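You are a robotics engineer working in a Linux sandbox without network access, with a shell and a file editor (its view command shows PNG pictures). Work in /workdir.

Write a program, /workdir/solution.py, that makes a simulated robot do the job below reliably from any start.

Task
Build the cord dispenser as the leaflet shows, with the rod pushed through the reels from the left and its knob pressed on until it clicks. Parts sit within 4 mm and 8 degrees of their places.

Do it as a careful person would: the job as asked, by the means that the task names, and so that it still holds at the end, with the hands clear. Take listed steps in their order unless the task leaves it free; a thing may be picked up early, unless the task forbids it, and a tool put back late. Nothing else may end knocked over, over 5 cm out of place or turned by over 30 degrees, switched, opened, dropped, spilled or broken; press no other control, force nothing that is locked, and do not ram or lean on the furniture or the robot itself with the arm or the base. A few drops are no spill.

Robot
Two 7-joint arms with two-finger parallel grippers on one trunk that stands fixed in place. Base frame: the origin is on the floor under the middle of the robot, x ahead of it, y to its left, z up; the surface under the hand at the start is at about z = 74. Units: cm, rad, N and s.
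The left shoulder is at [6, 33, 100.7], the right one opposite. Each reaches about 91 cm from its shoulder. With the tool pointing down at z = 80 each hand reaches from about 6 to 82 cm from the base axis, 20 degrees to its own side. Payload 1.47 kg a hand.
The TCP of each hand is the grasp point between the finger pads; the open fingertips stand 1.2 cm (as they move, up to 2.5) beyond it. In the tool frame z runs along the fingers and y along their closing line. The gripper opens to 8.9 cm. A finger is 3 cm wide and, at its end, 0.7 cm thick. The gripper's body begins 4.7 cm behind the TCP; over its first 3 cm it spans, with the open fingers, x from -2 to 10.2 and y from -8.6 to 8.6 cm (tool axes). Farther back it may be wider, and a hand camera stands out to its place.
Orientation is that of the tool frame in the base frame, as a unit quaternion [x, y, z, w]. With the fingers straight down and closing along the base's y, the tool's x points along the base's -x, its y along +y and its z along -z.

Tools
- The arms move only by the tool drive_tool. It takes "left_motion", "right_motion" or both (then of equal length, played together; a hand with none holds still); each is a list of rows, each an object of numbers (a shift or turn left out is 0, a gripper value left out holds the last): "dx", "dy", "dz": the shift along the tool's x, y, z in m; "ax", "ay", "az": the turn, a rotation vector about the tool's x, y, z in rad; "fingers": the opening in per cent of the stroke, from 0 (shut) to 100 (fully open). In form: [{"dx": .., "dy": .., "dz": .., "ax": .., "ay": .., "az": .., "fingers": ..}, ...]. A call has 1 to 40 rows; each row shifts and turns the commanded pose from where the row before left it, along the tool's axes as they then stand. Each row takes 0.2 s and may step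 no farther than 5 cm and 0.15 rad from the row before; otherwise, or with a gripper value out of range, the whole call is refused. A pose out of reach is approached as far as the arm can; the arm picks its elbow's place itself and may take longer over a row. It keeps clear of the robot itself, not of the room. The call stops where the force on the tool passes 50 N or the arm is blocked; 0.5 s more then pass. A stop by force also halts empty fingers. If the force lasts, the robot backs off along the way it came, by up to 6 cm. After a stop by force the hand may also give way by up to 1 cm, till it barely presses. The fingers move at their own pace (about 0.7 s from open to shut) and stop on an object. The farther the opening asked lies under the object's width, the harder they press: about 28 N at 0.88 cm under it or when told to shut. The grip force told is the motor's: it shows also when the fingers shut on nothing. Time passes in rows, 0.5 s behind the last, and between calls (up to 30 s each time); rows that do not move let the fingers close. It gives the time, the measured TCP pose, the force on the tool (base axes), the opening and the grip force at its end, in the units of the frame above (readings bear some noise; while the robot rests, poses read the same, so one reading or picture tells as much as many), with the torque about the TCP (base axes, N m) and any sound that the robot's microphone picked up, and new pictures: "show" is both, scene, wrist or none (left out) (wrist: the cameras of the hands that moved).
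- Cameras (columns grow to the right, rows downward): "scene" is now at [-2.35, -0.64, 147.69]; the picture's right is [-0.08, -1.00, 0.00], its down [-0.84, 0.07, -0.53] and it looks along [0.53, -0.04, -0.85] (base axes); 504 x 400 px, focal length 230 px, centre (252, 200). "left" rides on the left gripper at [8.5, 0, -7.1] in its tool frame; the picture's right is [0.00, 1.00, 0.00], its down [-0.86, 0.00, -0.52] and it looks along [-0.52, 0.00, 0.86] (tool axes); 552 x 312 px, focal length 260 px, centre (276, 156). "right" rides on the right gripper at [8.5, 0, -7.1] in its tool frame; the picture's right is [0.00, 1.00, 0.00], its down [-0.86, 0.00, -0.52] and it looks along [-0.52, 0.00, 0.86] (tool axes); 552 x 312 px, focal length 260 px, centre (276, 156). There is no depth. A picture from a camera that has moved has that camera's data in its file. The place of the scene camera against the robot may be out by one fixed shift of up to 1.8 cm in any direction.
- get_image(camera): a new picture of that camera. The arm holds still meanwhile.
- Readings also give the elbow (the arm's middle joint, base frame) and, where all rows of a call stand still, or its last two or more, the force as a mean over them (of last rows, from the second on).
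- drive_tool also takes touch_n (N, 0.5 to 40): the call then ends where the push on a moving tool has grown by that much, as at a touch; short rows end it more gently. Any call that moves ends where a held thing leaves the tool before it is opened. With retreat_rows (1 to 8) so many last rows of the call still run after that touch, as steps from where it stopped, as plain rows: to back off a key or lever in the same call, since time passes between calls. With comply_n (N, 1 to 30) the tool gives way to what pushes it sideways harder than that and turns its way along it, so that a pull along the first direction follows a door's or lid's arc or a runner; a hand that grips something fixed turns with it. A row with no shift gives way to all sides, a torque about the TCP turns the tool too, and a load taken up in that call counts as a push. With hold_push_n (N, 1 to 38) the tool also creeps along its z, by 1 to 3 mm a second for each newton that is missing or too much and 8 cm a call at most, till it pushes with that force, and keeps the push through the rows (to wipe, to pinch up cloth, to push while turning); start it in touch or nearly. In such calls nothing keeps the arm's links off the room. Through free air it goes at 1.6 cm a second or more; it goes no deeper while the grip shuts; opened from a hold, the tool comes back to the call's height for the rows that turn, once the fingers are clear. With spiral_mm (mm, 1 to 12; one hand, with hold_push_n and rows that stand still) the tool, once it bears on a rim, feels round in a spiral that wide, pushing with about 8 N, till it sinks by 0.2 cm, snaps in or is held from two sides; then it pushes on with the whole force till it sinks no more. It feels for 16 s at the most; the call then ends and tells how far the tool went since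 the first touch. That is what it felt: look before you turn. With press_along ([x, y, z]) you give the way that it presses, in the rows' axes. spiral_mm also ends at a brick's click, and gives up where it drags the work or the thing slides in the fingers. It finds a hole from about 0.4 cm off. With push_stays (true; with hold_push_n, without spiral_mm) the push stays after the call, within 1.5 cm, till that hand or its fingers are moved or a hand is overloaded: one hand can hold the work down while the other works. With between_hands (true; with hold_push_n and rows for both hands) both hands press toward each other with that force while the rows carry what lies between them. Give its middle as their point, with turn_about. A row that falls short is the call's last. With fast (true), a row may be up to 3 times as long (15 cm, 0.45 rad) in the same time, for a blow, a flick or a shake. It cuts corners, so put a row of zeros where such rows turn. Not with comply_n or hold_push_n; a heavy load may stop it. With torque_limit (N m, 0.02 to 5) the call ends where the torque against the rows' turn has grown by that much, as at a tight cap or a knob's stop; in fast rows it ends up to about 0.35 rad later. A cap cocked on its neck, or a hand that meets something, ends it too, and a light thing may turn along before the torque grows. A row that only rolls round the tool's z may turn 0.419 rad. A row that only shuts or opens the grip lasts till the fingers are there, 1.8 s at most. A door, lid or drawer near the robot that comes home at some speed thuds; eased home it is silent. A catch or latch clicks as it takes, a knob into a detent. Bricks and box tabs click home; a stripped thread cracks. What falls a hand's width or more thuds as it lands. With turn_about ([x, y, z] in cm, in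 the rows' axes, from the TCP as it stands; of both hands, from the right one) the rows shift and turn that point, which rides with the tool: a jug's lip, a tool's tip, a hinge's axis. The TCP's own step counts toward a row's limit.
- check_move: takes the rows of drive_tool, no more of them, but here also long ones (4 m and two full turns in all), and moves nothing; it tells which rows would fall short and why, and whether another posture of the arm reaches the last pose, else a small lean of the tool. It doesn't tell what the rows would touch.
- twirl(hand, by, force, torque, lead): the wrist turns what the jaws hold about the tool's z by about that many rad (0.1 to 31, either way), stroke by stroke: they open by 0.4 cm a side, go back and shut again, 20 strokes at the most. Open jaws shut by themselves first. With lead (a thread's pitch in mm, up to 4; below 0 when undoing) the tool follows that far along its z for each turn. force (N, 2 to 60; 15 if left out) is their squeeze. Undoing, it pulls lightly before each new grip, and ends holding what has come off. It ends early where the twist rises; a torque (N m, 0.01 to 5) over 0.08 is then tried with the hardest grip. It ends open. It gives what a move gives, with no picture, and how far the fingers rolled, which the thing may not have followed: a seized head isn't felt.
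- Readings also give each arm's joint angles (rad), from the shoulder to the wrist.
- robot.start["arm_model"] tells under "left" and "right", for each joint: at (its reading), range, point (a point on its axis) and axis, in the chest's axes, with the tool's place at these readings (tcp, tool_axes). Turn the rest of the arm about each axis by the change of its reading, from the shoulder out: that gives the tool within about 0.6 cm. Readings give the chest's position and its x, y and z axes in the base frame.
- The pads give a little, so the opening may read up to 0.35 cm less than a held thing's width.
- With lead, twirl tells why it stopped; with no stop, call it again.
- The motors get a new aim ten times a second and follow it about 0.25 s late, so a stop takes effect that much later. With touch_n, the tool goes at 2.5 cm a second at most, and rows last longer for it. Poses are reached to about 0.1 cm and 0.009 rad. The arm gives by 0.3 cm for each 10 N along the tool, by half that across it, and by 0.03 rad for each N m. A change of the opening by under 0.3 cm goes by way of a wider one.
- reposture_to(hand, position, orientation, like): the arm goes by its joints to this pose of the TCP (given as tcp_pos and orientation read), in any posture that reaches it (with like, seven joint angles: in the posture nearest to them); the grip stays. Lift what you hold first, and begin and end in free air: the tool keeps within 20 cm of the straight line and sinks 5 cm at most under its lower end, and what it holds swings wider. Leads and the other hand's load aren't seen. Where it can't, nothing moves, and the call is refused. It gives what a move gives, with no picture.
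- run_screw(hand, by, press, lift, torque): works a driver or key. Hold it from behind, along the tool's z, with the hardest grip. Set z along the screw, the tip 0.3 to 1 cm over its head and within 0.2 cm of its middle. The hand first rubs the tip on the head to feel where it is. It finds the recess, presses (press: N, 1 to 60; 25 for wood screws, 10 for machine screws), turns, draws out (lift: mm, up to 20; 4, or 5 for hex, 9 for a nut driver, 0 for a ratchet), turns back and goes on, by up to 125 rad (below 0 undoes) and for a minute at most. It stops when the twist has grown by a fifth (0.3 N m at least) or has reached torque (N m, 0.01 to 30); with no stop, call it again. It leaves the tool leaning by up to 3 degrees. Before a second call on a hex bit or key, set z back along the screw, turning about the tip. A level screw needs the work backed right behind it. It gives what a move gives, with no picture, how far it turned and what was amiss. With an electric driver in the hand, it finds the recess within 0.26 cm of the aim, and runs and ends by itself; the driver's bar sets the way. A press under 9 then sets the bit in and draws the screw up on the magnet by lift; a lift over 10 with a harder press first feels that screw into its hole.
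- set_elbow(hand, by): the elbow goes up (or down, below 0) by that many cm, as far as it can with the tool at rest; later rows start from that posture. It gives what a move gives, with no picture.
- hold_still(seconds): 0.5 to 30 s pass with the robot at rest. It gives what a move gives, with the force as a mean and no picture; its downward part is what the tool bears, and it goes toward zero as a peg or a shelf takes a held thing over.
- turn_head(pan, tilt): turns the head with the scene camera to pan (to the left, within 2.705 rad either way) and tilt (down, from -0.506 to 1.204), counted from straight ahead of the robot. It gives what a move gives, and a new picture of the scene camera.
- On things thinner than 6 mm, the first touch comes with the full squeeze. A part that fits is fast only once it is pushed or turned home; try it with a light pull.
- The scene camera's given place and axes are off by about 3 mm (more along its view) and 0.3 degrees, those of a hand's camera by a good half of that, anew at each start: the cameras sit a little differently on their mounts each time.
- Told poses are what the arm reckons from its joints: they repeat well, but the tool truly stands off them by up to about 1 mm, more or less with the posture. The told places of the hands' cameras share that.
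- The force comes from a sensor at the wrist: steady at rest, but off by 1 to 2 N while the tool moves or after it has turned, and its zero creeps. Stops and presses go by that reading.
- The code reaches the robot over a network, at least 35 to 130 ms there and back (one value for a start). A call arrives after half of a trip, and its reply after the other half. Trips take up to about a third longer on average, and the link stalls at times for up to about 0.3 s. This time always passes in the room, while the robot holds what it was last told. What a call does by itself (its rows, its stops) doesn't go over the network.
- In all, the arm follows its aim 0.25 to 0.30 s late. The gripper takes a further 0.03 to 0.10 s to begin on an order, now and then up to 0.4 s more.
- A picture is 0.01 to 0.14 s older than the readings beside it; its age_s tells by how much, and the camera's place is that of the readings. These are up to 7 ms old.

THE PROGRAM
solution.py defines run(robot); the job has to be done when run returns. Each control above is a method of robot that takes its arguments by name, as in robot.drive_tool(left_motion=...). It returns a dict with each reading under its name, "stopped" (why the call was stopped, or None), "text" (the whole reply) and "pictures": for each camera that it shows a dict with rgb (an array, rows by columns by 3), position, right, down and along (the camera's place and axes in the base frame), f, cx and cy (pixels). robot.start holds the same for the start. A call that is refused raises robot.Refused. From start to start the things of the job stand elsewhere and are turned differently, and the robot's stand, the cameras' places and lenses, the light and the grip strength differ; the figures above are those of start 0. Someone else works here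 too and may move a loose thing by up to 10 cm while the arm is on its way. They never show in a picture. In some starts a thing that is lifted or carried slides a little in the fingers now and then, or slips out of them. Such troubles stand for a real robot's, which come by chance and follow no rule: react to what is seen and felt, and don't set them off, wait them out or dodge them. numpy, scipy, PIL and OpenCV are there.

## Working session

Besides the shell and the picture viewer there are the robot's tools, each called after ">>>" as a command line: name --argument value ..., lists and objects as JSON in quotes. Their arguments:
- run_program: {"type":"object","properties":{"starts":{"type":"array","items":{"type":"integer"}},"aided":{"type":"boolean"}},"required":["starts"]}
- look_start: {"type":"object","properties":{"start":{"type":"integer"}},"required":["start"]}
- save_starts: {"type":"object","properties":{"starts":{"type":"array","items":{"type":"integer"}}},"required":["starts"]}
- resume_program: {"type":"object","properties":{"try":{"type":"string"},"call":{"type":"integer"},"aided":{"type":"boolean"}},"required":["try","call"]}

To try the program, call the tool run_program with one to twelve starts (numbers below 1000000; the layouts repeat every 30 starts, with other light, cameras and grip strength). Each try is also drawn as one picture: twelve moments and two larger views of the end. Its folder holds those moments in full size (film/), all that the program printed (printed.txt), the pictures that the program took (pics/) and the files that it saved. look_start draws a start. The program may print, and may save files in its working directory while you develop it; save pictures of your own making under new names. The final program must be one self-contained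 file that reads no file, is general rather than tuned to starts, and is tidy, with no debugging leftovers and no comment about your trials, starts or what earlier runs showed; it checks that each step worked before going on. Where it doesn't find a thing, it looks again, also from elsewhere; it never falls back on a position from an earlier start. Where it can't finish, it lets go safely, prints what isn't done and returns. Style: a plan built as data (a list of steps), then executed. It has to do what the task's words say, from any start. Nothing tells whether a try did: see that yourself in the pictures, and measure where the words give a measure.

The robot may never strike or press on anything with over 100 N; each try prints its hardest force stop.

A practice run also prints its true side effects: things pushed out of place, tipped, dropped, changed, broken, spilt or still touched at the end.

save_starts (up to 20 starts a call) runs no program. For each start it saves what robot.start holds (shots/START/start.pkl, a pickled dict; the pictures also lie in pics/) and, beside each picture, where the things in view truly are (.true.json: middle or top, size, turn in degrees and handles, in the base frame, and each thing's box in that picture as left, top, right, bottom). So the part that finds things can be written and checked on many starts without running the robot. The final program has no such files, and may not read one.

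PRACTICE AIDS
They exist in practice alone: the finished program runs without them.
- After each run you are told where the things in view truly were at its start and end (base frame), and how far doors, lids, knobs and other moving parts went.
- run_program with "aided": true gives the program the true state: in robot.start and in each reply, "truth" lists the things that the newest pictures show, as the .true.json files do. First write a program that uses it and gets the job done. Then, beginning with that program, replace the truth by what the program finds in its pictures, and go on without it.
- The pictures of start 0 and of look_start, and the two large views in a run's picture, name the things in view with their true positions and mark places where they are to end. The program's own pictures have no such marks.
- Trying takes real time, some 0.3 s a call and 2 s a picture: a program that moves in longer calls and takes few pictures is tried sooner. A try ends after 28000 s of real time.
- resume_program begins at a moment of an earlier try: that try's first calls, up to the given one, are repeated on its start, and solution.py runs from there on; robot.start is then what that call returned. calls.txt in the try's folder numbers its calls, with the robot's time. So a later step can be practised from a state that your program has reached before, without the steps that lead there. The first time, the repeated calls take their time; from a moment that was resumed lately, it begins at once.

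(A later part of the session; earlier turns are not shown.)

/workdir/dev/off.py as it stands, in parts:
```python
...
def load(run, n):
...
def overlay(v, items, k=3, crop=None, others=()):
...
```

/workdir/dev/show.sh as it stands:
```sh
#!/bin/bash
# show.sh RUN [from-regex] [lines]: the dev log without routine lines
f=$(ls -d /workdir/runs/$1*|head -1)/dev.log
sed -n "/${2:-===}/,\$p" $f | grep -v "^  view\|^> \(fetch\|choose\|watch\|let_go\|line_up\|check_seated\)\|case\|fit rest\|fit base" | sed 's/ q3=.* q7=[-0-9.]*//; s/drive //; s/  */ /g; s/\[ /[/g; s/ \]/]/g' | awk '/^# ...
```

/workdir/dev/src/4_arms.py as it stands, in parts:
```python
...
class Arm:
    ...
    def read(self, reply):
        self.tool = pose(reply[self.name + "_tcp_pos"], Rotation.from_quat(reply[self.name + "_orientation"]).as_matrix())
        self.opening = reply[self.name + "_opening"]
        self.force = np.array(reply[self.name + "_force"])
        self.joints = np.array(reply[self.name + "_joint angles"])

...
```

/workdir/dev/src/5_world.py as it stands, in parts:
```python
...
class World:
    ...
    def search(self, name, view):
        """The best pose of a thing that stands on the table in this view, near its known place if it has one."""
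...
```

View /workdir/runs/020_start0/film.png

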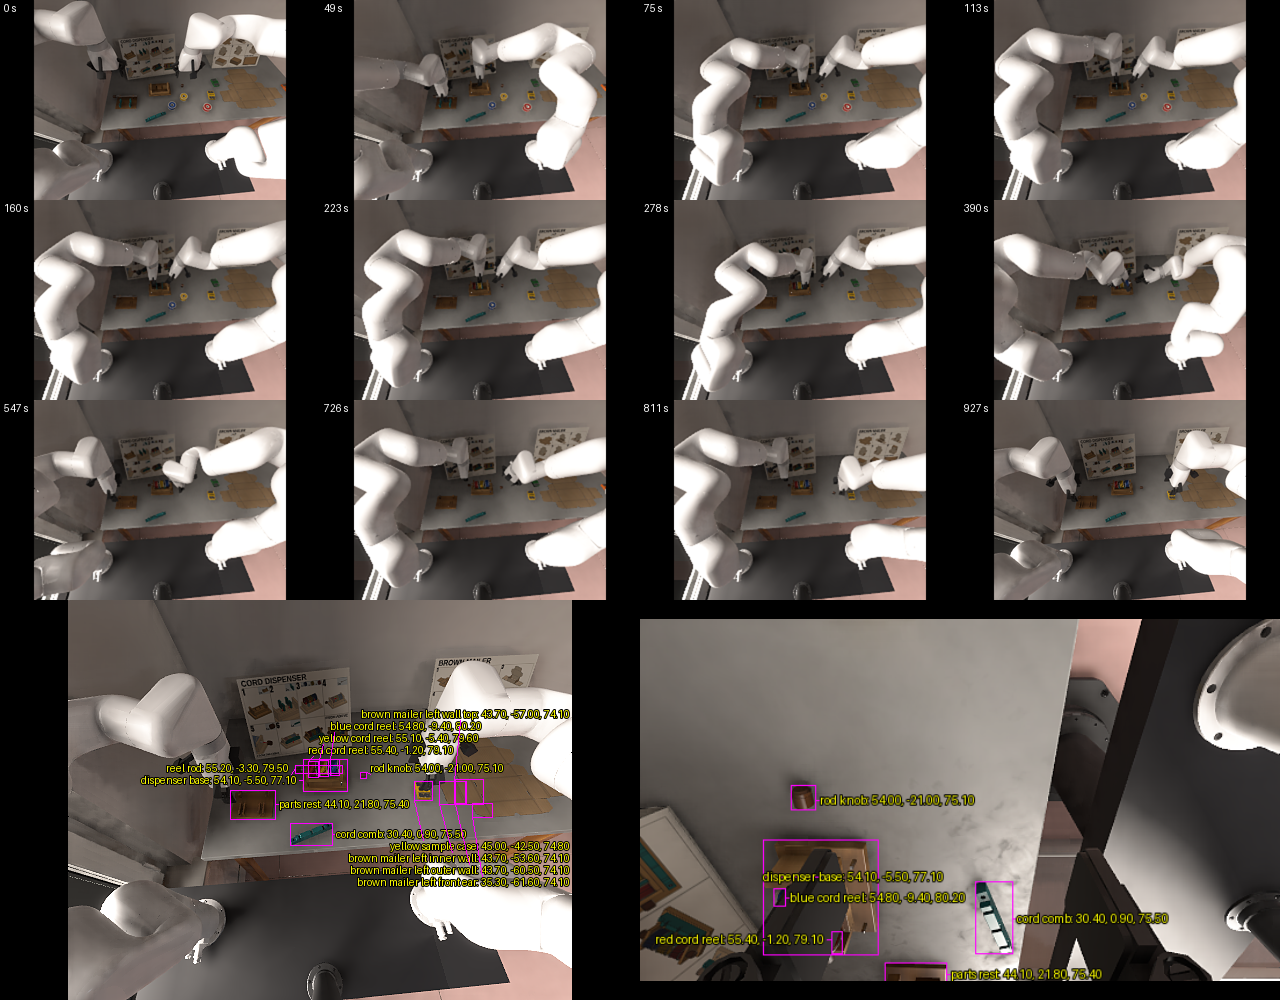

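```bash
cd /workdir; dev/show.sh 020_start0 'step 7' 75 | cut -c1-150; echo; dev/show.sh 020_start1 'step 2' 40 | cut -c1-150;  dev/show.sh 020_start1 'step 7' 70 | cut -c1-150
```

```text
=== step 7 rod started from the left (after call 184)
 way left->left z[-0. 0. -1.] w1.0 o3.2 cpu 0.2
> pick rod
 fit rod 0.64 moved [-0. 0.09 -0.] rot [-0.01 0. -0.16] err[-0.12 -0.01 -0.04]
#189 t290.9 l n13 {'touch_n': 5} p[47.92 23.39 78.6] F[0.1 0. 0.3] o3.16 g0.1 
 fit rod 0.72 moved [0.03 -0.08 -0.05] rot [-0.15 0.01 -0.01] err[-0.09 -0.09 -0.07]
 held2 rod [0.76] first 0.76 n91 moved [-0.07 -0.01 0.08] nominal+ [-0.07 -0.01 0.08] rot [0. -1.53 0.04] err[-0.07 -0.06 -0.02]
 offset rod [-16.95 -0.39 4.67] rot [-0.06 -1.41 0.31]
#200 t313.1 l n11 {'touch_n': 5} p[55.07 14.75 80.98] F[-0.1 -0.2 -0.4] o0.95 g27.9 
#201 t314.3 l n3 {'touch_n': 5} p[55.03 13.83 80.99] F[0.1 0. -0.3] o0.95 g27.4 
 held2 rod [0.52] first 0.52 n91 moved [0. -0.01 -0.13] nominal+ [-0.07 -0.02 -0.05] rot [-0. -2.17 0.03] err[-0.09 -0.08 0.06]
 offset rod [-16.24 -0.08 0.05] rot [0.13 -0.6 0.2]
#204 t317.6 l n2 {'touch_n': 5} p[55. 13.86 80.88] F[0. -0.1 -0.3] o0.95 g27.9 
 held2 rod [0.52] first 0.52 n91 moved [0.01 0. -0.04] nominal+ [-0.07 -0.02 -0.09] rot [-0. -2.31 0.04] err[-0.12 -0.03 0.08]
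 offset rod [-16.29 -0.1 0.02] rot [0.16 -0.24 0.17]
#207 t320.8 l n2 {'touch_n': 5} p[55. 13.85 80.89] F[-0.1 0.1 -0.5] o0.95 g28.3 
 held2 rod [0.53] first 0.53 n91 moved [-0. -0. 0.01] nominal+ [-0.07 -0.02 -0.08] rot [-0. -2.21 0.04] err[-0.12 -0.04 0.09]
 offset rod [-16.28 -0.12 0.04] rot [0.18 -0.14 0.22]
#211 t326.1 l n8 {'touch_n': 10} p[55.05 11.03 80.93] F[-2.9 1.2 1.9] o0.95 g28.1 {} 
 held2 rod [0.55] first 0.55 n91 moved [0.03 0. -0.01] nominal+ [-0.03 -0.01 -0.1] rot [-0.01 -2.65 0.39] err[-0.08 -0.03 0.14]
 offset rod [-13.57 -0.22 0.07] rot [0.02 -0.41 -0.25]
#214 t332.2 l n15 {'touch_n': 10} p[55.15 5.52 80.86] F[-2.9 1.9 3.] o0.95 g27.6 {} 
 held2 rod [0.59] first 0.59 n1 moved [-0. 0.02 0.06] nominal+ [-0.04 0.01 -0.03] rot [-0. -2.54 0.15] err[-0.06 -0.02 0.1]
 offset rod [-8.09 -0.33 0.05] rot [-0.05 0.25 0.66]
=== step 8 rod pushed through the reels (after call 218)
> review rod
 fit rod 0.51 moved [0.34 0.15 0.01] rot [0.46 -0. -1.28] err[-0.07 -0.08 -0.09]
 fit rod 0.0 moved [-0.03 -0.28 -0.1] rot [0.77 0. 0.03] err[-0.12 -8.6 -0.27]
#223 t342.6 l n12 {'touch_n': 5} p[55.23 13.68 80.42] F[-0.2 0.2 0.3] o4.45 g0.2 
 offset rod [-8.34 0.04 -0.04] rot [-0.24 0.81 -0.26]
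 held2 rod [0.55] first 0.50 n91 moved [0.61 -0.02 -0.69] nominal+ [0.61 -0.02 -0.69] rot [-0. 2.18 0.17] err[-0. 0.62 0.51]
 offset rod [-8.71 -0.36 0.76] rot [-0.25 2.92 0.45]
#227 t349.9 l n15 {'touch_n': 10} p[55.51 8.62 79.68] F[-3.9 4. 4.8] o2.11 g27.7 {} 
 held2 rod [0.63] first 0.58 n91 moved [-0.44 -0.03 0.39] nominal+ [0.17 -0.04 -0.31] rot [0. 1.34 0.06] err[0.09 0.16 -0.63]
 offset rod [-3.21 -0.19 -0.38] rot [-0.52 -0.67 0.16]
#230 t354.9 l n10 {'touch_n': 10} p[55.69 5.4 79.92] F[0.4 1.7 0.] o2.11 g27.6 {} 
> review rod
!!! the base is not where it was
> recover
=== step 9 knob on the rod (after call 234)
 way right->right z[-0.41 -0.11 -0.91] w2.2 o4.4 cpu 0.2
> pick knob
 fit knob 0.92 moved [-0.1 0.15 -0.06] rot [0.03 0. 0.] err[-0.04 0.06 -0.06]
#239 t372.5 r n13 {'touch_n': 5} p[56.09 -21.9 77.21] F[0.4 -0.3 0.2] o4.35 g0.0 
 fit knob 0.89 moved [-0.09 -0.08 0.05] rot [0.02 -0.01 0.] err[-0.13 -0.01 -0.]
!!! the base is not where it was
> recover
=== step 9 knob on the rod (after call 250)
!!! the base is not where it was
> recover
=== step 9 knob on the rod (after call 254)
!!! the base is not where it was
> recover
> put_down knob
#261 t410.5 r n13 {'touch_n': 3} p[54.05 -20.21 76.49] F[0. -0.2 0.1] o2.18 g27.6 STOP row 12 (right hand): touch asked; the 
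=== step 9 knob on the rod (after call 264)
#272 t435.9 repos r n0 {} p[50.53 -12. 100.96] F[0.2 0. -1.3] o8.84 g0.0 
 search base 0.60 at [54.11 -5.31 74.01] err[0.01 0.19 0.08]
> hunt knob
 locate knob 0.86 at [53.04 -19.73 74.88] up [0.03 -0.01 1.] err[0.04 0.17 -0.22] cpu 1.5
 locate knob 0.81 at [53.09 -19.83 75.17] up [0.02 -0.01 1.] err[0.09 0.07 0.07] cpu 1.2
 way right->None z[-0.26 0.29 -0.92] w2.2 o4.4 cpu 7.0
> pick knob
 fit knob 0.72 moved [0.04 0.06 -0.01] rot [0.01 -0.02 0.] err[0.13 0.13 0.06]
#285 t467.1 r n13 {'touch_n': 5} p[53.62 -20.33 77.06] F[0.2 0.2 0.1] o4.39 g0.0 
 fit knob 0.69 moved [-0.02 -0.04 -0.01] rot [0.04 -0.01 0.] err[0.11 0.09 0.05]
> put_down knob
!!! the robot refused reposture_to: it found no way there; nothing moved
> recover
=== step 9 knob on the rod (after call 291)
> put_down knob
#294 t483.6 r n13 {'touch_n': 3} p[52.6 -21.41 77.14] F[0. -0.3 0.3] o2.07 g28.1 STOP row 12 (right hand): touch asked; the 
 search base 0.57 at [54.11 -5.34 74.01] err[0.01 0.16 0.08]
> hunt knob
 locate knob 0.67 at [53.52 -21.49 75.11] up [-0.04 -0.11 -0.99] err[0.12 -0.09 0.01] cpu 1.2

=== step 2 first divider in its slot (after call 24)
 way left->left z[0. -0. -1.] w5.7 o7.9 cpu 0.1
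> pick first divider
 search base 0.47 at [52.78 0.23 74.] err[0.08 -0.26 0.08]
 search comb 0.60 at [32.52 -1.05 73.99] err[-0.18 0.65 -0.01]
 fit first divider 0.68 moved [-0. 0.18 0.] rot [0.07 -0.07 -0.36] err[0.05 0.11 0.05]
#29 t49.0 l n14 {'touch_n': 5} p[40.54 23.72 79.16] F[-0.1 0. -0.2] o7.96 g0.0 
 fit first divider 0.8 moved [-0.06 -0.15 -0.13] rot [-0.06 0.01 0.06] err[-0.01 -0.03 -0.08]
#35 t65.6 r n40 {} p[50.75 -20.17 93.3] F[-0.2 0.8 0.2] o8.88 g0.1 STOP row 40 (left hand): the held thing left the tool; the commanded pose is now th
!!! the part slipped out of the right hand
> recover
=== step 2 first divider in its slot (after call 35)
> hunt first divider
 locate first divider 0.84 at [53.98 -1.55 77.47] up [0. 0.04 1.] err[0.08 0.05 0.07] cpu 1.6
!!! the hands are in each other's way
> recover
=== step 2 first divider in its slot (after call 43)
> hunt first divider
 locate first divider 0.75 at [53.95 -1.57 77.74] up [0. 0.01 1.] err[0.05 0.03 0.34] cpu 1.6
 locate first divider 0.74 at [53.89 -1.59 77.45] up [0.01 0.02 1.] err[-0.01 0.01 0.05] cpu 1.5
=== step 3 second divider in its slot (after call 55)
 way left->left z[-0. 0. -1.] w5.7 o7.9 cpu 0.1
> pick second divider
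#57 t108.4 repos l n0 {} p[44.88 29.02 87.04] F[-0.2 -0.3 -0.2] o7.88 g0.0 
 fit second divider 0.63 moved [-0. 0.12 -0.] rot [0.02 -0.04 -0.06] err[0.04 0.03 0.05]
#61 t113.7 l n13 {'touch_n': 5} p[44.93 29.11 79.09] F[0.3 -0.3 -0.2] o7.88 g0.1 
 fit second divider 0.54 moved [-0.07 -0.12 -0.13] rot [0.03 0.01 -0.41] err[-0.02 -0.09 -0.08]
 held2 second divider [0.81] first 0.81 n91 moved [-0.11 -0. 0.11] nominal+ [-0.11 -0. 0.11] rot [0.13 -1.01 0.33] err[0.1 -0.08 -0.12]
 offset second divider [0.26 0.02 6.89] rot [0.08 -0.89 -0.06]
#73 t136.9 l n11 {'touch_n': 5} p[53.99 2.55 82.3] F[0. 0.1 -0.5] o5.67 g26.3 
 held2 second divider [0.84] first 0.84 n1 moved [-0. -0.01 -0.] nominal+ [-0.12 -0.01 0.11] rot [-0.3 -0.74 0.26] err[0.08 -0.01 -0.12]
 offset second divider [0. 0.02 2.33] rot [0.4 0.89 0.08]
#76 t138.3 l n2 {'touch_n': 5} p[54.09 2.62 82.34] F[0.2 -0.3 0.] o5.67 g25.3 
 held2 second divider [0.85] first 0.85 n1 moved [0.03 -0.01 -0.03] nominal+ [-0.08 -0.03 0.08] rot [-0.05 -1.23 0.28] err[0.05 -0.05 -0.05]
 offset second divider [0.06 0.06 2.33] rot [-0.09 -0.6 -0.14]
#80 t141.1 l n11 {'touch_n': 5} p[54.04 2.57 81.6] F[-0.4 0.8 0.] o5.67 g25.8 STOP row 5 (left hand): touch asked; the c 
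 offset second divider [0.07 0.01 1.59] rot [-0.09 -0.12 0.02]
#81 t159.6 l n3 {'hold_push_n': 8, 'spiral_mm': 3, 'press_along': [-0.014159341604618693, 0.005617325688862574, 0.9998839726175377]} p[53.88 2.91 79.9
 offset second divider [-0.25 -0.1 -0.07] rot [0.48 -0.52 -0.15]
> review second divider
=== step 7 rod started from the left (after call 193)
 way left->left z[0. 0. -1.] w1.0 o3.2 cpu 0.1
> pick rod
 fit rod 0.76 moved [-0. -0.02 -0.01] rot [-0.04 0.03 -0.11] err[-0.02 0.03 -0.01]
#198 t349.9 l n13 {'touch_n': 5} p[48.54 24.07 78.53] F[0.2 0. 0.1] o3.23 g0.1 
 fit rod 0.84 moved [0.04 -0.05 -0.05] rot [-0.12 0.09 0.] err[0.03 -0.02 -0.05]
 held2 rod [0.86] first 0.86 n91 moved [-0.03 -0. 0.08] nominal+ [-0.03 -0. 0.08] rot [-0. -0.95 0.08] err[0.02 0.07 -0.12]
 offset rod [-16.74 -0.06 4.63] rot [-0.11 -1.19 -0.51]
#209 t373.5 l n11 {'touch_n': 5} p[53.83 18.89 80.85] F[0.4 0.1 -0.2] o0.97 g26.3 
#210 t374.7 l n3 {'touch_n': 5} p[53.94 18.03 80.84] F[-0.3 0.4 -0.5] o0.97 g25.5 
 held2 rod [0.65] first 0.65 n1 moved [0.02 -0. -0.07] nominal+ [-0.01 -0. 0.01] rot [0. -0.29 0.] err[0.02 0.04 -0.04]
 offset rod [-16.22 0.02 0.07] rot [-0.36 0.43 0.01]
#214 t378.2 l n8 {'touch_n': 10} p[53.9 15.26 80.79] F[-1.1 0.6 -0.3] o0.97 g26.1 {} 
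 held2 rod [0.63] first 0.63 n1 moved [0.02 -0. 0.12] nominal+ [0.01 -0. 0.14] rot [-0. 0.84 0.08] err[0.08 0.07 -0.1]
 offset rod [-13.45 -0.01 -0.05] rot [-0.22 0.85 -0.19]
#217 t382.2 l n15 {'touch_n': 10} p[53.94 10. 80.82] F[-0.1 0.5 -2.7] o0.97 g26.1 {} 
 held2 rod [0.73] first 0.73 n1 moved [0.11 0.02 -0.14] nominal+ [0.12 0.02 -0.01] rot [-0. -0.09 -0.15] err[0.04 0.2 -0.02]
 offset rod [-8.29 -0.12 -0.08] rot [-0.31 -1.02 0.34]
=== step 8 rod pushed through the reels (after call 221)
> review rod
 fit rod 0.71 moved [0.17 -0.02 0.17] rot [4.79 0.04 -0.32] err[0.07 0.02 -0.47]
 fit rod 0.0 moved [-0.07 0.12 -0.06] rot [0.17 0. -0.74] err[-0.07 -8.14 -0.21]
#226 t391.8 l n11 {'touch_n': 5} p[53.9 17.78 80.7] F[0.3 0.3 0.2] o4.43 g0.0 
 offset rod [-8.17 0.02 0.09] rot [-0.03 3.76 0.02]
 held2 rod [0.57] first 0.57 n91 moved [0.03 -0.01 -0.12] nominal+ [0.03 -0.01 -0.12] rot [0. -0.79 0.09] err[0.03 -0.06 -0.35]
 offset rod [-8.02 -0.08 0.04] rot [-0.05 2.94 -0.01]
#230 t399.3 l n13 {'touch_n': 10} p[53.93 13.41 80.52] F[-0.2 0.7 -0.1] o2.12 g25.5 {} 
 held2 rod [0.65] first 0.65 n91 moved [0.13 0.01 -0.03] nominal+ [0.16 -0. -0.15] rot [0. -0.02 0.01] err[-0.01 0.1 0.03]
 offset rod [-3.68 -0.08 0.1] rot [0.19 0.86 0.09]
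#233 t404.6 l n11 {'touch_n': 10} p[53.98 9.74 80.36] F[-0.3 1.9 -0.2] o2.12 g26.1 {} 
> review rod
 fit rod 0.86 moved [0.05 0.02 -0.08] rot [-0.67 -0. -0.62] err[-0.05 -0.01 -0.03]
 fit rod 0.86 moved [0. 0.01 -0.09] rot [-0.75 -0. -0.58] err[-0.04 -0. -0.03]
=== step 9 knob on the rod (after call 237)
 way right->right z[0.41 -0.11 -0.91] w2.2 o4.4 cpu 0.3
> pick knob
 fit knob 0.92 moved [0.16 0.08 -0.05] rot [0. 0.01 -0.] err[0.16 0.01 -0.05]
#242 t417.8 r n13 {'touch_n': 5} p[63.49 -24.27 77.18] F[0. -0.2 -0.2] o4.37 g0.0 
 fit knob 0.91 moved [0.04 -0.02 0.08] rot [0.06 0.03 0.] err[0.2 -0.01 0.02]
 held2 knob [0.88] first 0.62 n91 moved [-0.14 -0. -0.15] nominal+ [-0.14 -0. -0.15] rot [0.24 0.86 -0.17] err[0.05 0.04 -0.1]
 offset knob [4.25 -0.02 4.91] rot [0.05 0.76 0.33]
#253 t445.4 r n11 {'touch_n': 5} p[54.1 -13.33 79.19] F[0.3 0.1 0.] o2.16 g25.8 
#254 t447.0 r n5 {'touch_n': 5} p[54.05 -11.68 79.18] F[0. -0.1 0.] o2.16 g26.0 
 held2 knob [0.78] first 0.78 n91 moved [0.11 -0.01 -0.12] nominal+ [-0.03 -0.01 -0.27] rot [0.67 1.17 -0.38] err[0.04 -0.04 -0.]
 offset knob [2.43 0.02 0.12] rot [0.01 0.62 0.41]
#260 t465.7 l n12 {'touch_n': 5} p[53.83 12.74 80.26] F[0. -0.3 -0.5] o0.0 g21.0 
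#261 t467.4 l n5 {'touch_n': 10} p[53.89 11.49 80.32] F[0.9 0.1 0.1] o0.0 g20.8 {} 
#263 t470.5 r n8 {'touch_n': 6} p[54.06 -9.93 79.13] F[0. 0. 0.1] o2.16 g26.1 
 offset knob [0.68 0.07 0.04] rot [0. 0.15 -0.07]
#264 t471.7 r n3 {'touch_n': 20} p[54.03 -9.7 79.12] F[0.1 0. -0.3] o2.16 g25.7 {} 
#265 t473.0 r n3 {'touch_n': 20} p[54.04 -9.42 79.11] F[0.5 -2.5 -0.5] o2.16 g25.7 {} 
#266 t474.2 r n3 {'touch_n': 20} p[54.03 -9.34 79.11] F[-2.4 -6. 1.5] o2.16 g26.5 {} ['heard: snap']
> review knob
 fit knob 0.82 moved [-0.03 -0.04 -0.13] rot [0.95 -0.02 -0.36] err[0.04 0.02 -0.12]
 fit knob 0.82 moved [-0. -0.12 -0.12] rot [1.01 -0. -0.07] err[0.04 0.02 -0.12]
=== step 11 comb on its pins (after call 271)
 way right->right z[0. -0. -1.] w1.6 o3.8 cpu 0.0
> pick comb
 fit comb 0.64 moved [0.04 0.06 0.] rot [0.01 -0. 0.37] err[-0.13 0.71 0.]
#276 t492.7 r n14 {'touch_n': 5} p[32.57 -0.93 78.3] F[-0.5 0.2 -0.3] o3.76 g0.1 
 fit comb 0.49 moved [0.01 0.03 0.01] rot [0.05 0.01 -0.16] err[-0.12 0.74 0.01]
 held2 comb [0.85] first 0.55 n91 moved [0.73 0.02 0.11] nominal+ [0.73 0.02 0.11] rot [-0.53 0.25 -0.09] err[0.01 0.03 0.03]
 offset comb [0.72 -0.02 6.87] rot [-0.86 -0.17 -0.15]
#286 t510.2 r n11 {'touch_n': 5} p[48.57 1.51 82.07] F[0. -0.2 -0.4] o1.6 g25.4 
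 held2 comb [0.82] first 0.82 n1 moved [-0.01 0. 0.01] nominal+ [0.73 0.02 0.12] rot [-0.68 0.17 0.01] err[-0.02 0.09 0.06]
 offset comb [-0.03 0.01 1.97] rot [-0.13 0.07 0.23]
#289 t511.9 r n2 {'touch_n': 5} p[48.59 1.51 82.17] F[0. 0.1 -0.2] o1.6 g26.0 
 held2 comb [0.82] first 0.82 n1 moved [0. -0. 0.] nominal+ [0.73 0.02 0.12] rot [-0.67 0.19 -0.] err[0.01 0.09 0.05]
 offset comb [-0.03 0.02 2.08] rot [-0.17 0.09 0.25]
#293 t516.1 r n10 {'touch_n': 5} p[48.56 1.51 80.01] F[-0.9 -0.2 0.6] o1.6 g26.2 STOP row 10 (right hand): touch asked; the 
```

```bash
cd /workdir; f=runs/020_start3/dev.log; grep -n "^#29[6-9]\|^#30\|^#31\|^#32[0-5]\|view\|locate" $f | sed -n '/#296/,/#325/p' | cut -c1-150
```

```text
594:#296 t494.3 drive r n4 {} p[ 43.   -30.27  80.24] F[-0.1  0.1  0. ] o4.43 g0.0 q3=0.06 q7=-2.74   
596:#297 t499.8 drive r n24 {} p[ 40.2  -26.99 101.  ] F[-0.6  1.   0.6] o8.88 g0.1 q3=0.51 q7=-0.20   
597:#298 t501.4 repos r n0 {} p[ 40.34 -27.02 101.  ] F[-0.6  0.7  0.7] o8.88 g0.0 q3=0.00 q7=0.33   
598:#299 t502.4 drive r n2 {} p[ 40.34 -27.03 101.03] F[-0.5  0.7  0.8] o8.88 g0.2 q3=0.01 q7=0.33   
599:  view 95 right
602:#301 t510.2 drive r n34 {} p[ 47.6  -15.09 101.01] F[ 0.1  0.3 -0.1] o8.88 g0.1 q3=-0.35 q7=-2.90   
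603:#302 t511.2 drive r n2 {} p[ 47.58 -15.08 101.  ] F[-0.2 -0.1 -0.4] o8.88 g0.1 q3=-0.35 q7=-2.90   
604:  view 96 right
608:    locate knob 0.84 at [ 43.95 -23.07  74.88] up [-0.03  0.    1.  ] err[ 0.05 -0.07 -0.22] cpu 1.7
609:#304 t517.1 drive l n11 {} p[35.9  20.98 98.03] F[ 0.1 -0.1 -0.1] o8.88 g0.1 q3=-0.35 q7=2.14   
610:#305 t518.2 drive l n2 {} p[35.93 20.96 98.01] F[ 0.2 -0.2 -0.2] o8.88 g0.0 q3=-0.35 q7=2.14   
611:#306 t520.6 drive r n9 {} p[ 42.42 -16.7   87.44] F[-0.2  0.5  0. ] o8.88 g0.1 q3=-0.20 q7=-2.96   
612:#307 t521.7 drive r n2 {} p[ 42.39 -16.76  86.37] F[-0.4  0.3 -0.2] o8.88 g0.1 q3=-0.20 q7=-2.95   
613:  view 97 right
615:#309 t527.8 drive r n26 {} p[ 45.51 -29.53  87.46] F[-0.1  0.2 -0.2] o8.88 g0.1 q3=-0.60 q7=-1.47   
616:#310 t529.5 repos r n0 {} p[ 45.52 -29.47  87.36] F[0.3 0.5 0.1] o8.88 g0.2 q3=-0.31 q7=-1.48   
617:#311 t530.5 drive r n2 {} p[ 45.48 -29.45  86.37] F[ 0.   0.5 -0.2] o8.88 g0.1 q3=-0.31 q7=-1.51   
618:  view 98 right
620:    locate knob 0.83 at [ 43.89 -23.01  75.  ] up [-0.04  0.02  1.  ] err[-0.01 -0.01 -0.1 ] cpu 1.3
625:#313 t541.7 drive r n15 {} p[ 47.38 -24.81  86.29] F[0.2 1.3 0.3] o4.4 g0.1 q3=-0.24 q7=0.44   
626:#314 t542.7 drive r n2 {} p[ 47.38 -24.8   84.37] F[0.3 1.4 0.3] o4.4 g0.0 q3=-0.23 q7=0.42   
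627:  view 99 right
641:#316 t545.6 drive r n1 {} p[ 46.63 -24.36  82.53] F[0.2 1.5 0.2] o4.4 g0.1 q3=-0.22 q7=0.41   
642:#317 t548.8 drive r n13 {'touch_n': 5} p[ 44.52 -23.3   77.03] F[ 0.   0.  -0.1] o4.4 g0.2 q3=-0.19 q7=0.38   
643:  view 100 right
645:#319 t550.4 drive r n2 {} p[ 44.51 -23.3   77.03] F[0. 0. 0.] o2.16 g24.3 q3=-0.19 q7=0.38   
646:#320 t551.8 drive r n4 {} p[ 44.48 -23.31  79.53] F[-0.3  0.  -0.1] o2.16 g25.2 q3=-0.20 q7=0.41   
648:#321 t555.8 drive r n16 {} p[ 45.58 -24.96  84.07] F[-1.  -0.8  0.4] o2.16 g24.7 q3=-0.81 q7=-0.08   
651:#323 t557.0 drive r n2 {} p[ 45.61 -24.93  86.54] F[-0.7 -0.7 -0.1] o2.05 g25.2 q3=-0.86 q7=-0.03   
655:#324 t558.5 drive r n4 {} p[ 45.66 -24.89  80.15] F[-0.9 -0.8 -0.1] o2.05 g24.8 q3=-0.70 q7=-0.13   
656:#325 t560.1 repos r n0 {} p[ 45.58 -24.93  80.15] F[-0.5 -0.8  0. ] o2.05 g24.8 q3=0.01 q7=-0.45   
```

```bash
cd /workdir; export OMP_NUM_THREADS=1; grep -n "locate knob\|view" runs/020_start3/dev.log | grep -B2 "locate" | cut -c1-120 | grep -v "^--"; grep -n "locate knob\|view" runs/020_start0/dev.log | grep -B2 "locate" | cut -c1-120 | grep -v "^--"
cat > /tmp/t2.py <<'E'
exec(open('/workdir/dev/off.py').read())
import re
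rows=[]
for run in ('020_start3','020_start0'):
    vs=[]; tiles=[]
    for l in open(f'/workdir/runs/{run}/dev.log'):
        if m:=re.match(r'  view (\d+)',l): vs.append(int(m[1]))
        if 'locate knob' in l:
            at=np.array(re.search(r'at \[(.*?)\]',l)[1].split(),float)
            for n in vs[-2:]:
                job,v,arm=load(run,n); t=overlay(v,[],5,(at,22)); cv2.putText(t,str(n),(3,15),0,.5,(0,0,255)); tiles.append(t)
    tiles=tiles[:12]; tiles+= [0*tiles[0]]*(12-len(tiles)); rows+=[np.hstack(tiles[:6]),np.hstack(tiles[6:])]
cv2.imwrite('/tmp/m.jpg',np.vstack(rows))
E
python /tmp/t2.py
```

```text
599:  view 95 right
604:  view 96 right
608:    locate knob 0.84 at [ 43.95 -23.07  74.88] up [-0.03  0.    1.  ] err[ 0.05 -0.07 -0.22] cpu 1.7
613:  view 97 right
618:  view 98 right
620:    locate knob 0.83 at [ 43.89 -23.01  75.  ] up [-0.04  0.02  1.  ] err[-0.01 -0.01 -0.1 ] cpu 1.3
665:  view 101 right
679:  view 102 right
683:    locate knob 0.71 at [ 46.9  -25.44  74.93] up [-1.    0.    0.02] err[ 0.    0.06 -0.17] cpu 1.6
688:  view 103 right
700:  view 104 right
702:    locate knob 0.73 at [ 46.95 -25.42  75.03] up [-1.    0.    0.01] err[ 0.05  0.08 -0.07] cpu 1.3
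795:  view 117 right
800:  view 118 right
804:    locate knob 0.77 at [ 44.19 -21.04  75.41] up [-1.   -0.    0.04] err[0.19 0.06 0.31] cpu 1.7
807:  view 119 right
812:  view 120 right
814:    locate knob 0.79 at [ 44.08 -21.07  75.01] up [1.   0.   0.04] err[ 0.08  0.03 -0.09] cpu 1.4
881:  view 129 right
886:  view 130 right
890:    locate knob 0.78 at [ 49.43 -19.06  74.94] up [-0.99 -0.09 -0.06] err[ 0.03  0.04 -0.16] cpu 1.7
894:  view 131 right
897:  view 132 right
909:    locate knob 0.70 at [ 49.44 -19.1   75.11] up [-1.   -0.09  0.03] err[ 0.04 -0.    0.01] cpu 1.9
932:  view 135 right
946:  view 136 right
960:    locate knob 0.83 at [ 50.05 -21.1   75.03] up [-1.   -0.01 -0.01] err[ 0.05  0.1  -0.07] cpu 1.7
968:  view 137 right
971:  view 138 right
973:    locate knob 0.76 at [ 50.08 -21.12  75.07] up [-1.   -0.01  0.03] err[ 0.08  0.08 -0.03] cpu 1.3
602:  view 90 right
620:  view 91 right
643:    locate knob 0.86 at [ 53.04 -19.73  74.88] up [ 0.03 -0.01  1.  ] err[ 0.04  0.17 -0.22] cpu 1.5
646:  view 92 right
649:  view 93 right
651:    locate knob 0.81 at [ 53.09 -19.83  75.17] up [ 0.02 -0.01  1.  ] err[0.09 0.07 0.07] cpu 1.2
692:  view 96 right
696:  view 97 right
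719:    locate knob 0.67 at [ 53.52 -21.49  75.11] up [-0.04 -0.11 -0.99] err[ 0.12 -0.09  0.01] cpu 1.2
722:  view 98 right
725:  view 99 right
726:    locate knob 0.80 at [ 53.54 -21.4   75.03] up [-0.99  0.13  0.02] err[ 0.14 -0.   -0.07] cpu 1.5
748:  view 102 right
762:  view 103 right
785:    locate knob 0.65 at [ 54.11 -20.75  75.19] up [-1.    0.    0.01] err[0.11 0.25 0.09] cpu 1.5
789:  view 104 right
792:  view 105 right
794:    locate knob 0.81 at [ 54.04 -20.87  75.07] up [-1.   -0.    0.02] err[ 0.04  0.13 -0.03] cpu 1.3
916:  view 120 right
920:  view 121 right
933:    locate knob 0.75 at [ 54.11 -20.81  74.91] up [-0.99  0.13  0.04] err[ 0.01  0.19 -0.19] cpu 1.6
936:  view 122 right
952:  view 123 right
963:    locate knob 0.79 at [ 54.19 -20.98  75.11] up [-1.    0.07  0.03] err[0.09 0.02 0.01] cpu 1.6
998:  view 126 right
1011:  view 127 right
1024:    locate knob 0.80 at [ 54.18 -20.83  74.94] up [-1.   -0.01  0.06] err[-0.02  0.17 -0.16] cpu 1.7
1027:  view 128 right
1030:  view 129 right
1031:    locate knob 0.79 at [ 54.26 -20.98  75.19] up [-1.   -0.01  0.03] err[0.06 0.02 0.09] cpu 1.8
1050:  view 132 right
1063:  view 133 right
1076:    locate knob 0.65 at [ 48.07 -28.51  74.71] up [-1.    0.   -0.06] err[ 0.07  0.19 -0.39] cpu 1.5
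1080:  view 134 right
1083:  view 135 right
1095:    locate knob 0.82 at [ 48.14 -28.67  75.03] up [-0.98  0.21  0.04] err[ 0.14  0.03 -0.07] cpu 1.4
1125:  view 138 right
1141:  view 139 right
1154:    locate knob 0.74 at [ 48.   -29.61  74.75] up [-1.    0.   -0.04] err[ 0.    0.19 -0.35] cpu 1.2
1157:  view 140 right
1161:  view 141 right
1162:    locate knob 0.73 at [ 48.03 -29.76  75.16] up [-1.   -0.08 -0.01] err[0.03 0.04 0.06] cpu 1.7
```

View /tmp/m.jpg

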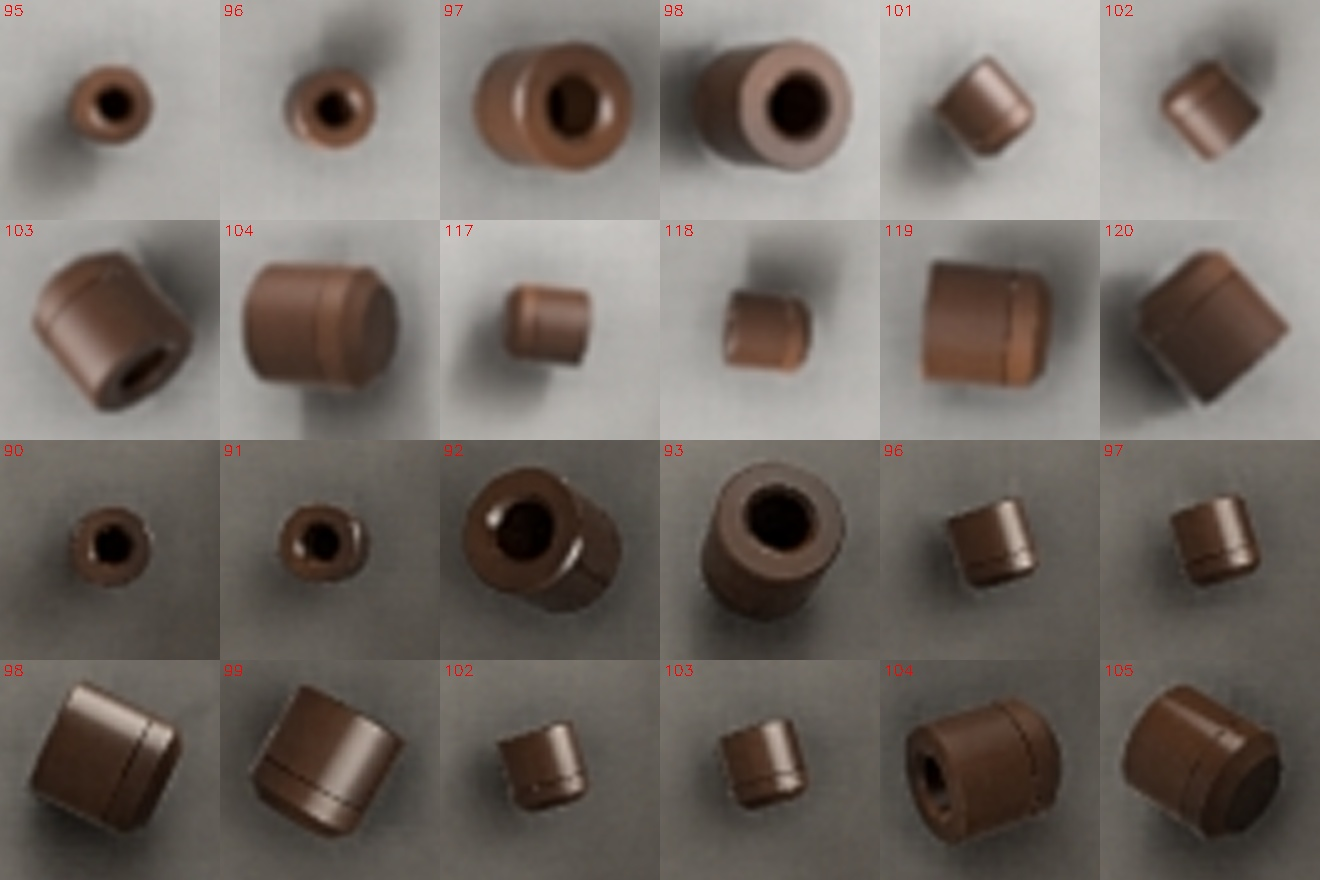

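```bash
cd /workdir; sed -n '/^#31 /,/^#56 /p' runs/020_start1/dev.log | grep -v "fit \|search" | cut -c1-150; sed -n '/^#293 /,$p' runs/020_start1/dev.log | grep -v "fit rest\|search\|case" | cut -c1-420
```

```text
#31 t50.6 drive l n2 {} p[40.55 23.72 79.19] F[ 0.1 -0.1 -0.2] o5.67 g25.7 q3=-0.38 q7=1.17   
#32 t52.0 drive l n4 {} p[40.56 23.74 81.64] F[ 0.3  0.  -0.2] o5.67 g26.4 q3=-0.38 q7=1.20   
> line_up first divider
#33 t55.6 drive l n14 {} p[54.   -1.63 87.01] F[ 0.  -0.3  0.5] o5.67 g26.0 q3=-0.21 q7=2.12   
#34 t56.7 drive l n2 {} p[53.97 -1.55 86.99] F[0.2 0.  0.6] o5.67 g25.7 q3=-0.21 q7=2.12   
> watch first divider
#35 t65.6 drive r n40 {} p[ 50.75 -20.17  93.3 ] F[-0.2  0.8  0.2] o8.88 g0.1 q3=-0.22 q7=0.75 STOP row 40 (left hand): the held thing left the tool; 
!!! the part slipped out of the right hand
> recover
=== step 2 first divider in its slot (after call 35)
#36 t70.0 drive l n15 {} p[35.97 21.09 97.78] F[0.4 0.6 0.6] o8.88 g0.1 q3=-0.25 q7=2.08   
#37 t71.0 drive l n2 {} p[36.   21.   98.02] F[0.5 0.2 0.4] o8.88 g0.1 q3=-0.25 q7=2.08   
#38 t74.3 drive r n13 {} p[ 50.32  -7.6  101.03] F[-0.2  0.6  0.6] o8.88 g0.1 q3=0.09 q7=0.93   
#39 t75.3 drive r n2 {} p[ 50.31  -7.58 101.04] F[-0.1  0.3  0.5] o8.88 g0.1 q3=0.09 q7=0.93   
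  view 11 right
#41 t77.5 drive r n4 {} p[ 50.28   4.47 101.09] F[-0.1  0.6  0.3] o8.88 g0.0 q3=0.22 q7=1.16   
#42 t78.6 drive r n2 {} p[ 50.28   4.41 101.01] F[-0.2  1.   0.3] o8.88 g0.1 q3=0.22 q7=1.16   
  view 12 right
> hunt first divider
    locate first divider 0.84 at [53.98 -1.55 77.47] up [0.   0.04 1.  ] err[0.08 0.05 0.07] cpu 1.6
!!! the hands are in each other's way
> recover
=== step 2 first divider in its slot (after call 43)
#44 t83.3 drive r n7 {} p[ 50.32  -7.64 101.  ] F[-0.1  0.5  0. ] o8.88 g0.0 q3=0.10 q7=0.93   
#45 t84.4 drive r n2 {} p[ 50.34  -7.58 101.01] F[0.2 0.5 0.3] o8.88 g0.1 q3=0.10 q7=0.94   
  view 13 right
#47 t86.6 drive r n4 {} p[ 50.38   4.42 101.06] F[0.  0.8 0.8] o8.88 g0.0 q3=0.24 q7=1.17   
#48 t87.6 drive r n2 {} p[ 50.35   4.42 101.03] F[-0.1  0.8  0.4] o8.88 g0.1 q3=0.24 q7=1.17   
  view 14 right
> hunt first divider
    locate first divider 0.75 at [53.95 -1.57 77.74] up [0.   0.01 1.  ] err[0.05 0.03 0.34] cpu 1.6
#50 t95.5 drive r n23 {} p[50.95 -1.98 90.26] F[-0.6  0.3  0.4] o8.88 g0.2 q3=0.42 q7=-1.97   
#51 t96.5 drive r n2 {} p[50.98 -2.   90.27] F[-0.4  0.6  0.6] o8.88 g0.1 q3=0.42 q7=-1.97   
  view 15 right
#53 t100.8 drive r n16 {} p[56.92 -5.7  89.73] F[0.2 1.  0.6] o8.88 g0.1 q3=0.25 q7=-0.66   
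#54 t101.8 drive r n2 {} p[56.78 -5.63 89.64] F[-0.1  0.7  0.3] o8.88 g0.0 q3=0.25 q7=-0.66   
  view 16 right
    locate first divider 0.74 at [53.89 -1.59 77.45] up [0.01 0.02 1.  ] err[-0.01  0.01  0.05] cpu 1.5
=== step 3 second divider in its slot (after call 55)
> fetch second divider
> choose_way second divider
  way left->left z[-0.  0. -1.] w5.7 o7.9 cpu 0.1
> pick second divider
#56 t106.8 drive l n9 {} p[44.96 29.03 86.99] F[-0.1 -0.3 -0.2] o7.88 g0.1 q3=-0.61 q7=1.08   
#293 t516.1 drive r n10 {'touch_n': 5} p[48.56  1.51 80.01] F[-0.9 -0.2  0.6] o1.6 g26.2 q3=0.16 q7=2.32 STOP row 10 (right hand): touch asked; the  
    offset comb [-0.04 -0.02 -0.08] rot [-0.17  0.09  0.09]
    offset comb [-0.04 -0.02 -0.08] rot [-0.17  0.09  0.09]
> let_go comb base
#294 t517.5 drive r n2 {} p[48.56  1.51 80.01] F[ 0.  -0.4  0.1] o2.31 g0.0 q3=0.16 q7=2.32   
#295 t519.1 drive r n5 {} p[48.58  1.62 88.06] F[ 0.   0.2 -0.1] o2.31 g0.2 q3=0.17 q7=2.30   
> review comb
  view 94 right
  view 95 left
    fit base 0.72 moved [0.02 0.   0.03] rot [ 0.04 -0.02 -0.07] err[0.06 0.08 0.11]
    fit base 0.64 moved [ 0.   -0.15 -0.01] rot [-0.02 -0.04  0.06] err[ 0.06 -0.06  0.09]
    fit comb 0.84 moved [ 0.12  0.04 -0.02] rot [ 0.13 -2.54  0.12] err[ 0.05  0.13 -0.06]
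    fit comb 0.84 moved [ 0.1   0.08 -0.09] rot [ 0.22 -2.36  0.21] err[ 0.05  0.13 -0.06]
=== step 12 hands clear (after call 297)
> recover
#298 t523.2 drive l n13 {} p[36.02 21.05 98.09] F[0.1 0.1 0.9] o8.88 g0.0 q3=-0.08 q7=1.99   
#299 t524.3 drive l n2 {} p[36.01 21.04 98.07] F[0.3 0.2 0.6] o8.88 g0.0 q3=-0.08 q7=1.99   
#300 t529.0 drive r n17 {} p[ 35.9  -29.97  98.01] F[ 0.3  0.3 -0.1] o8.88 g0.1 q3=-0.13 q7=1.75   
#301 t530.0 drive r n2 {} p[ 36.04 -29.96  98.  ] F[ 0.2  0.1 -0.3] o8.88 g0.0 q3=-0.13 q7=1.75   
```

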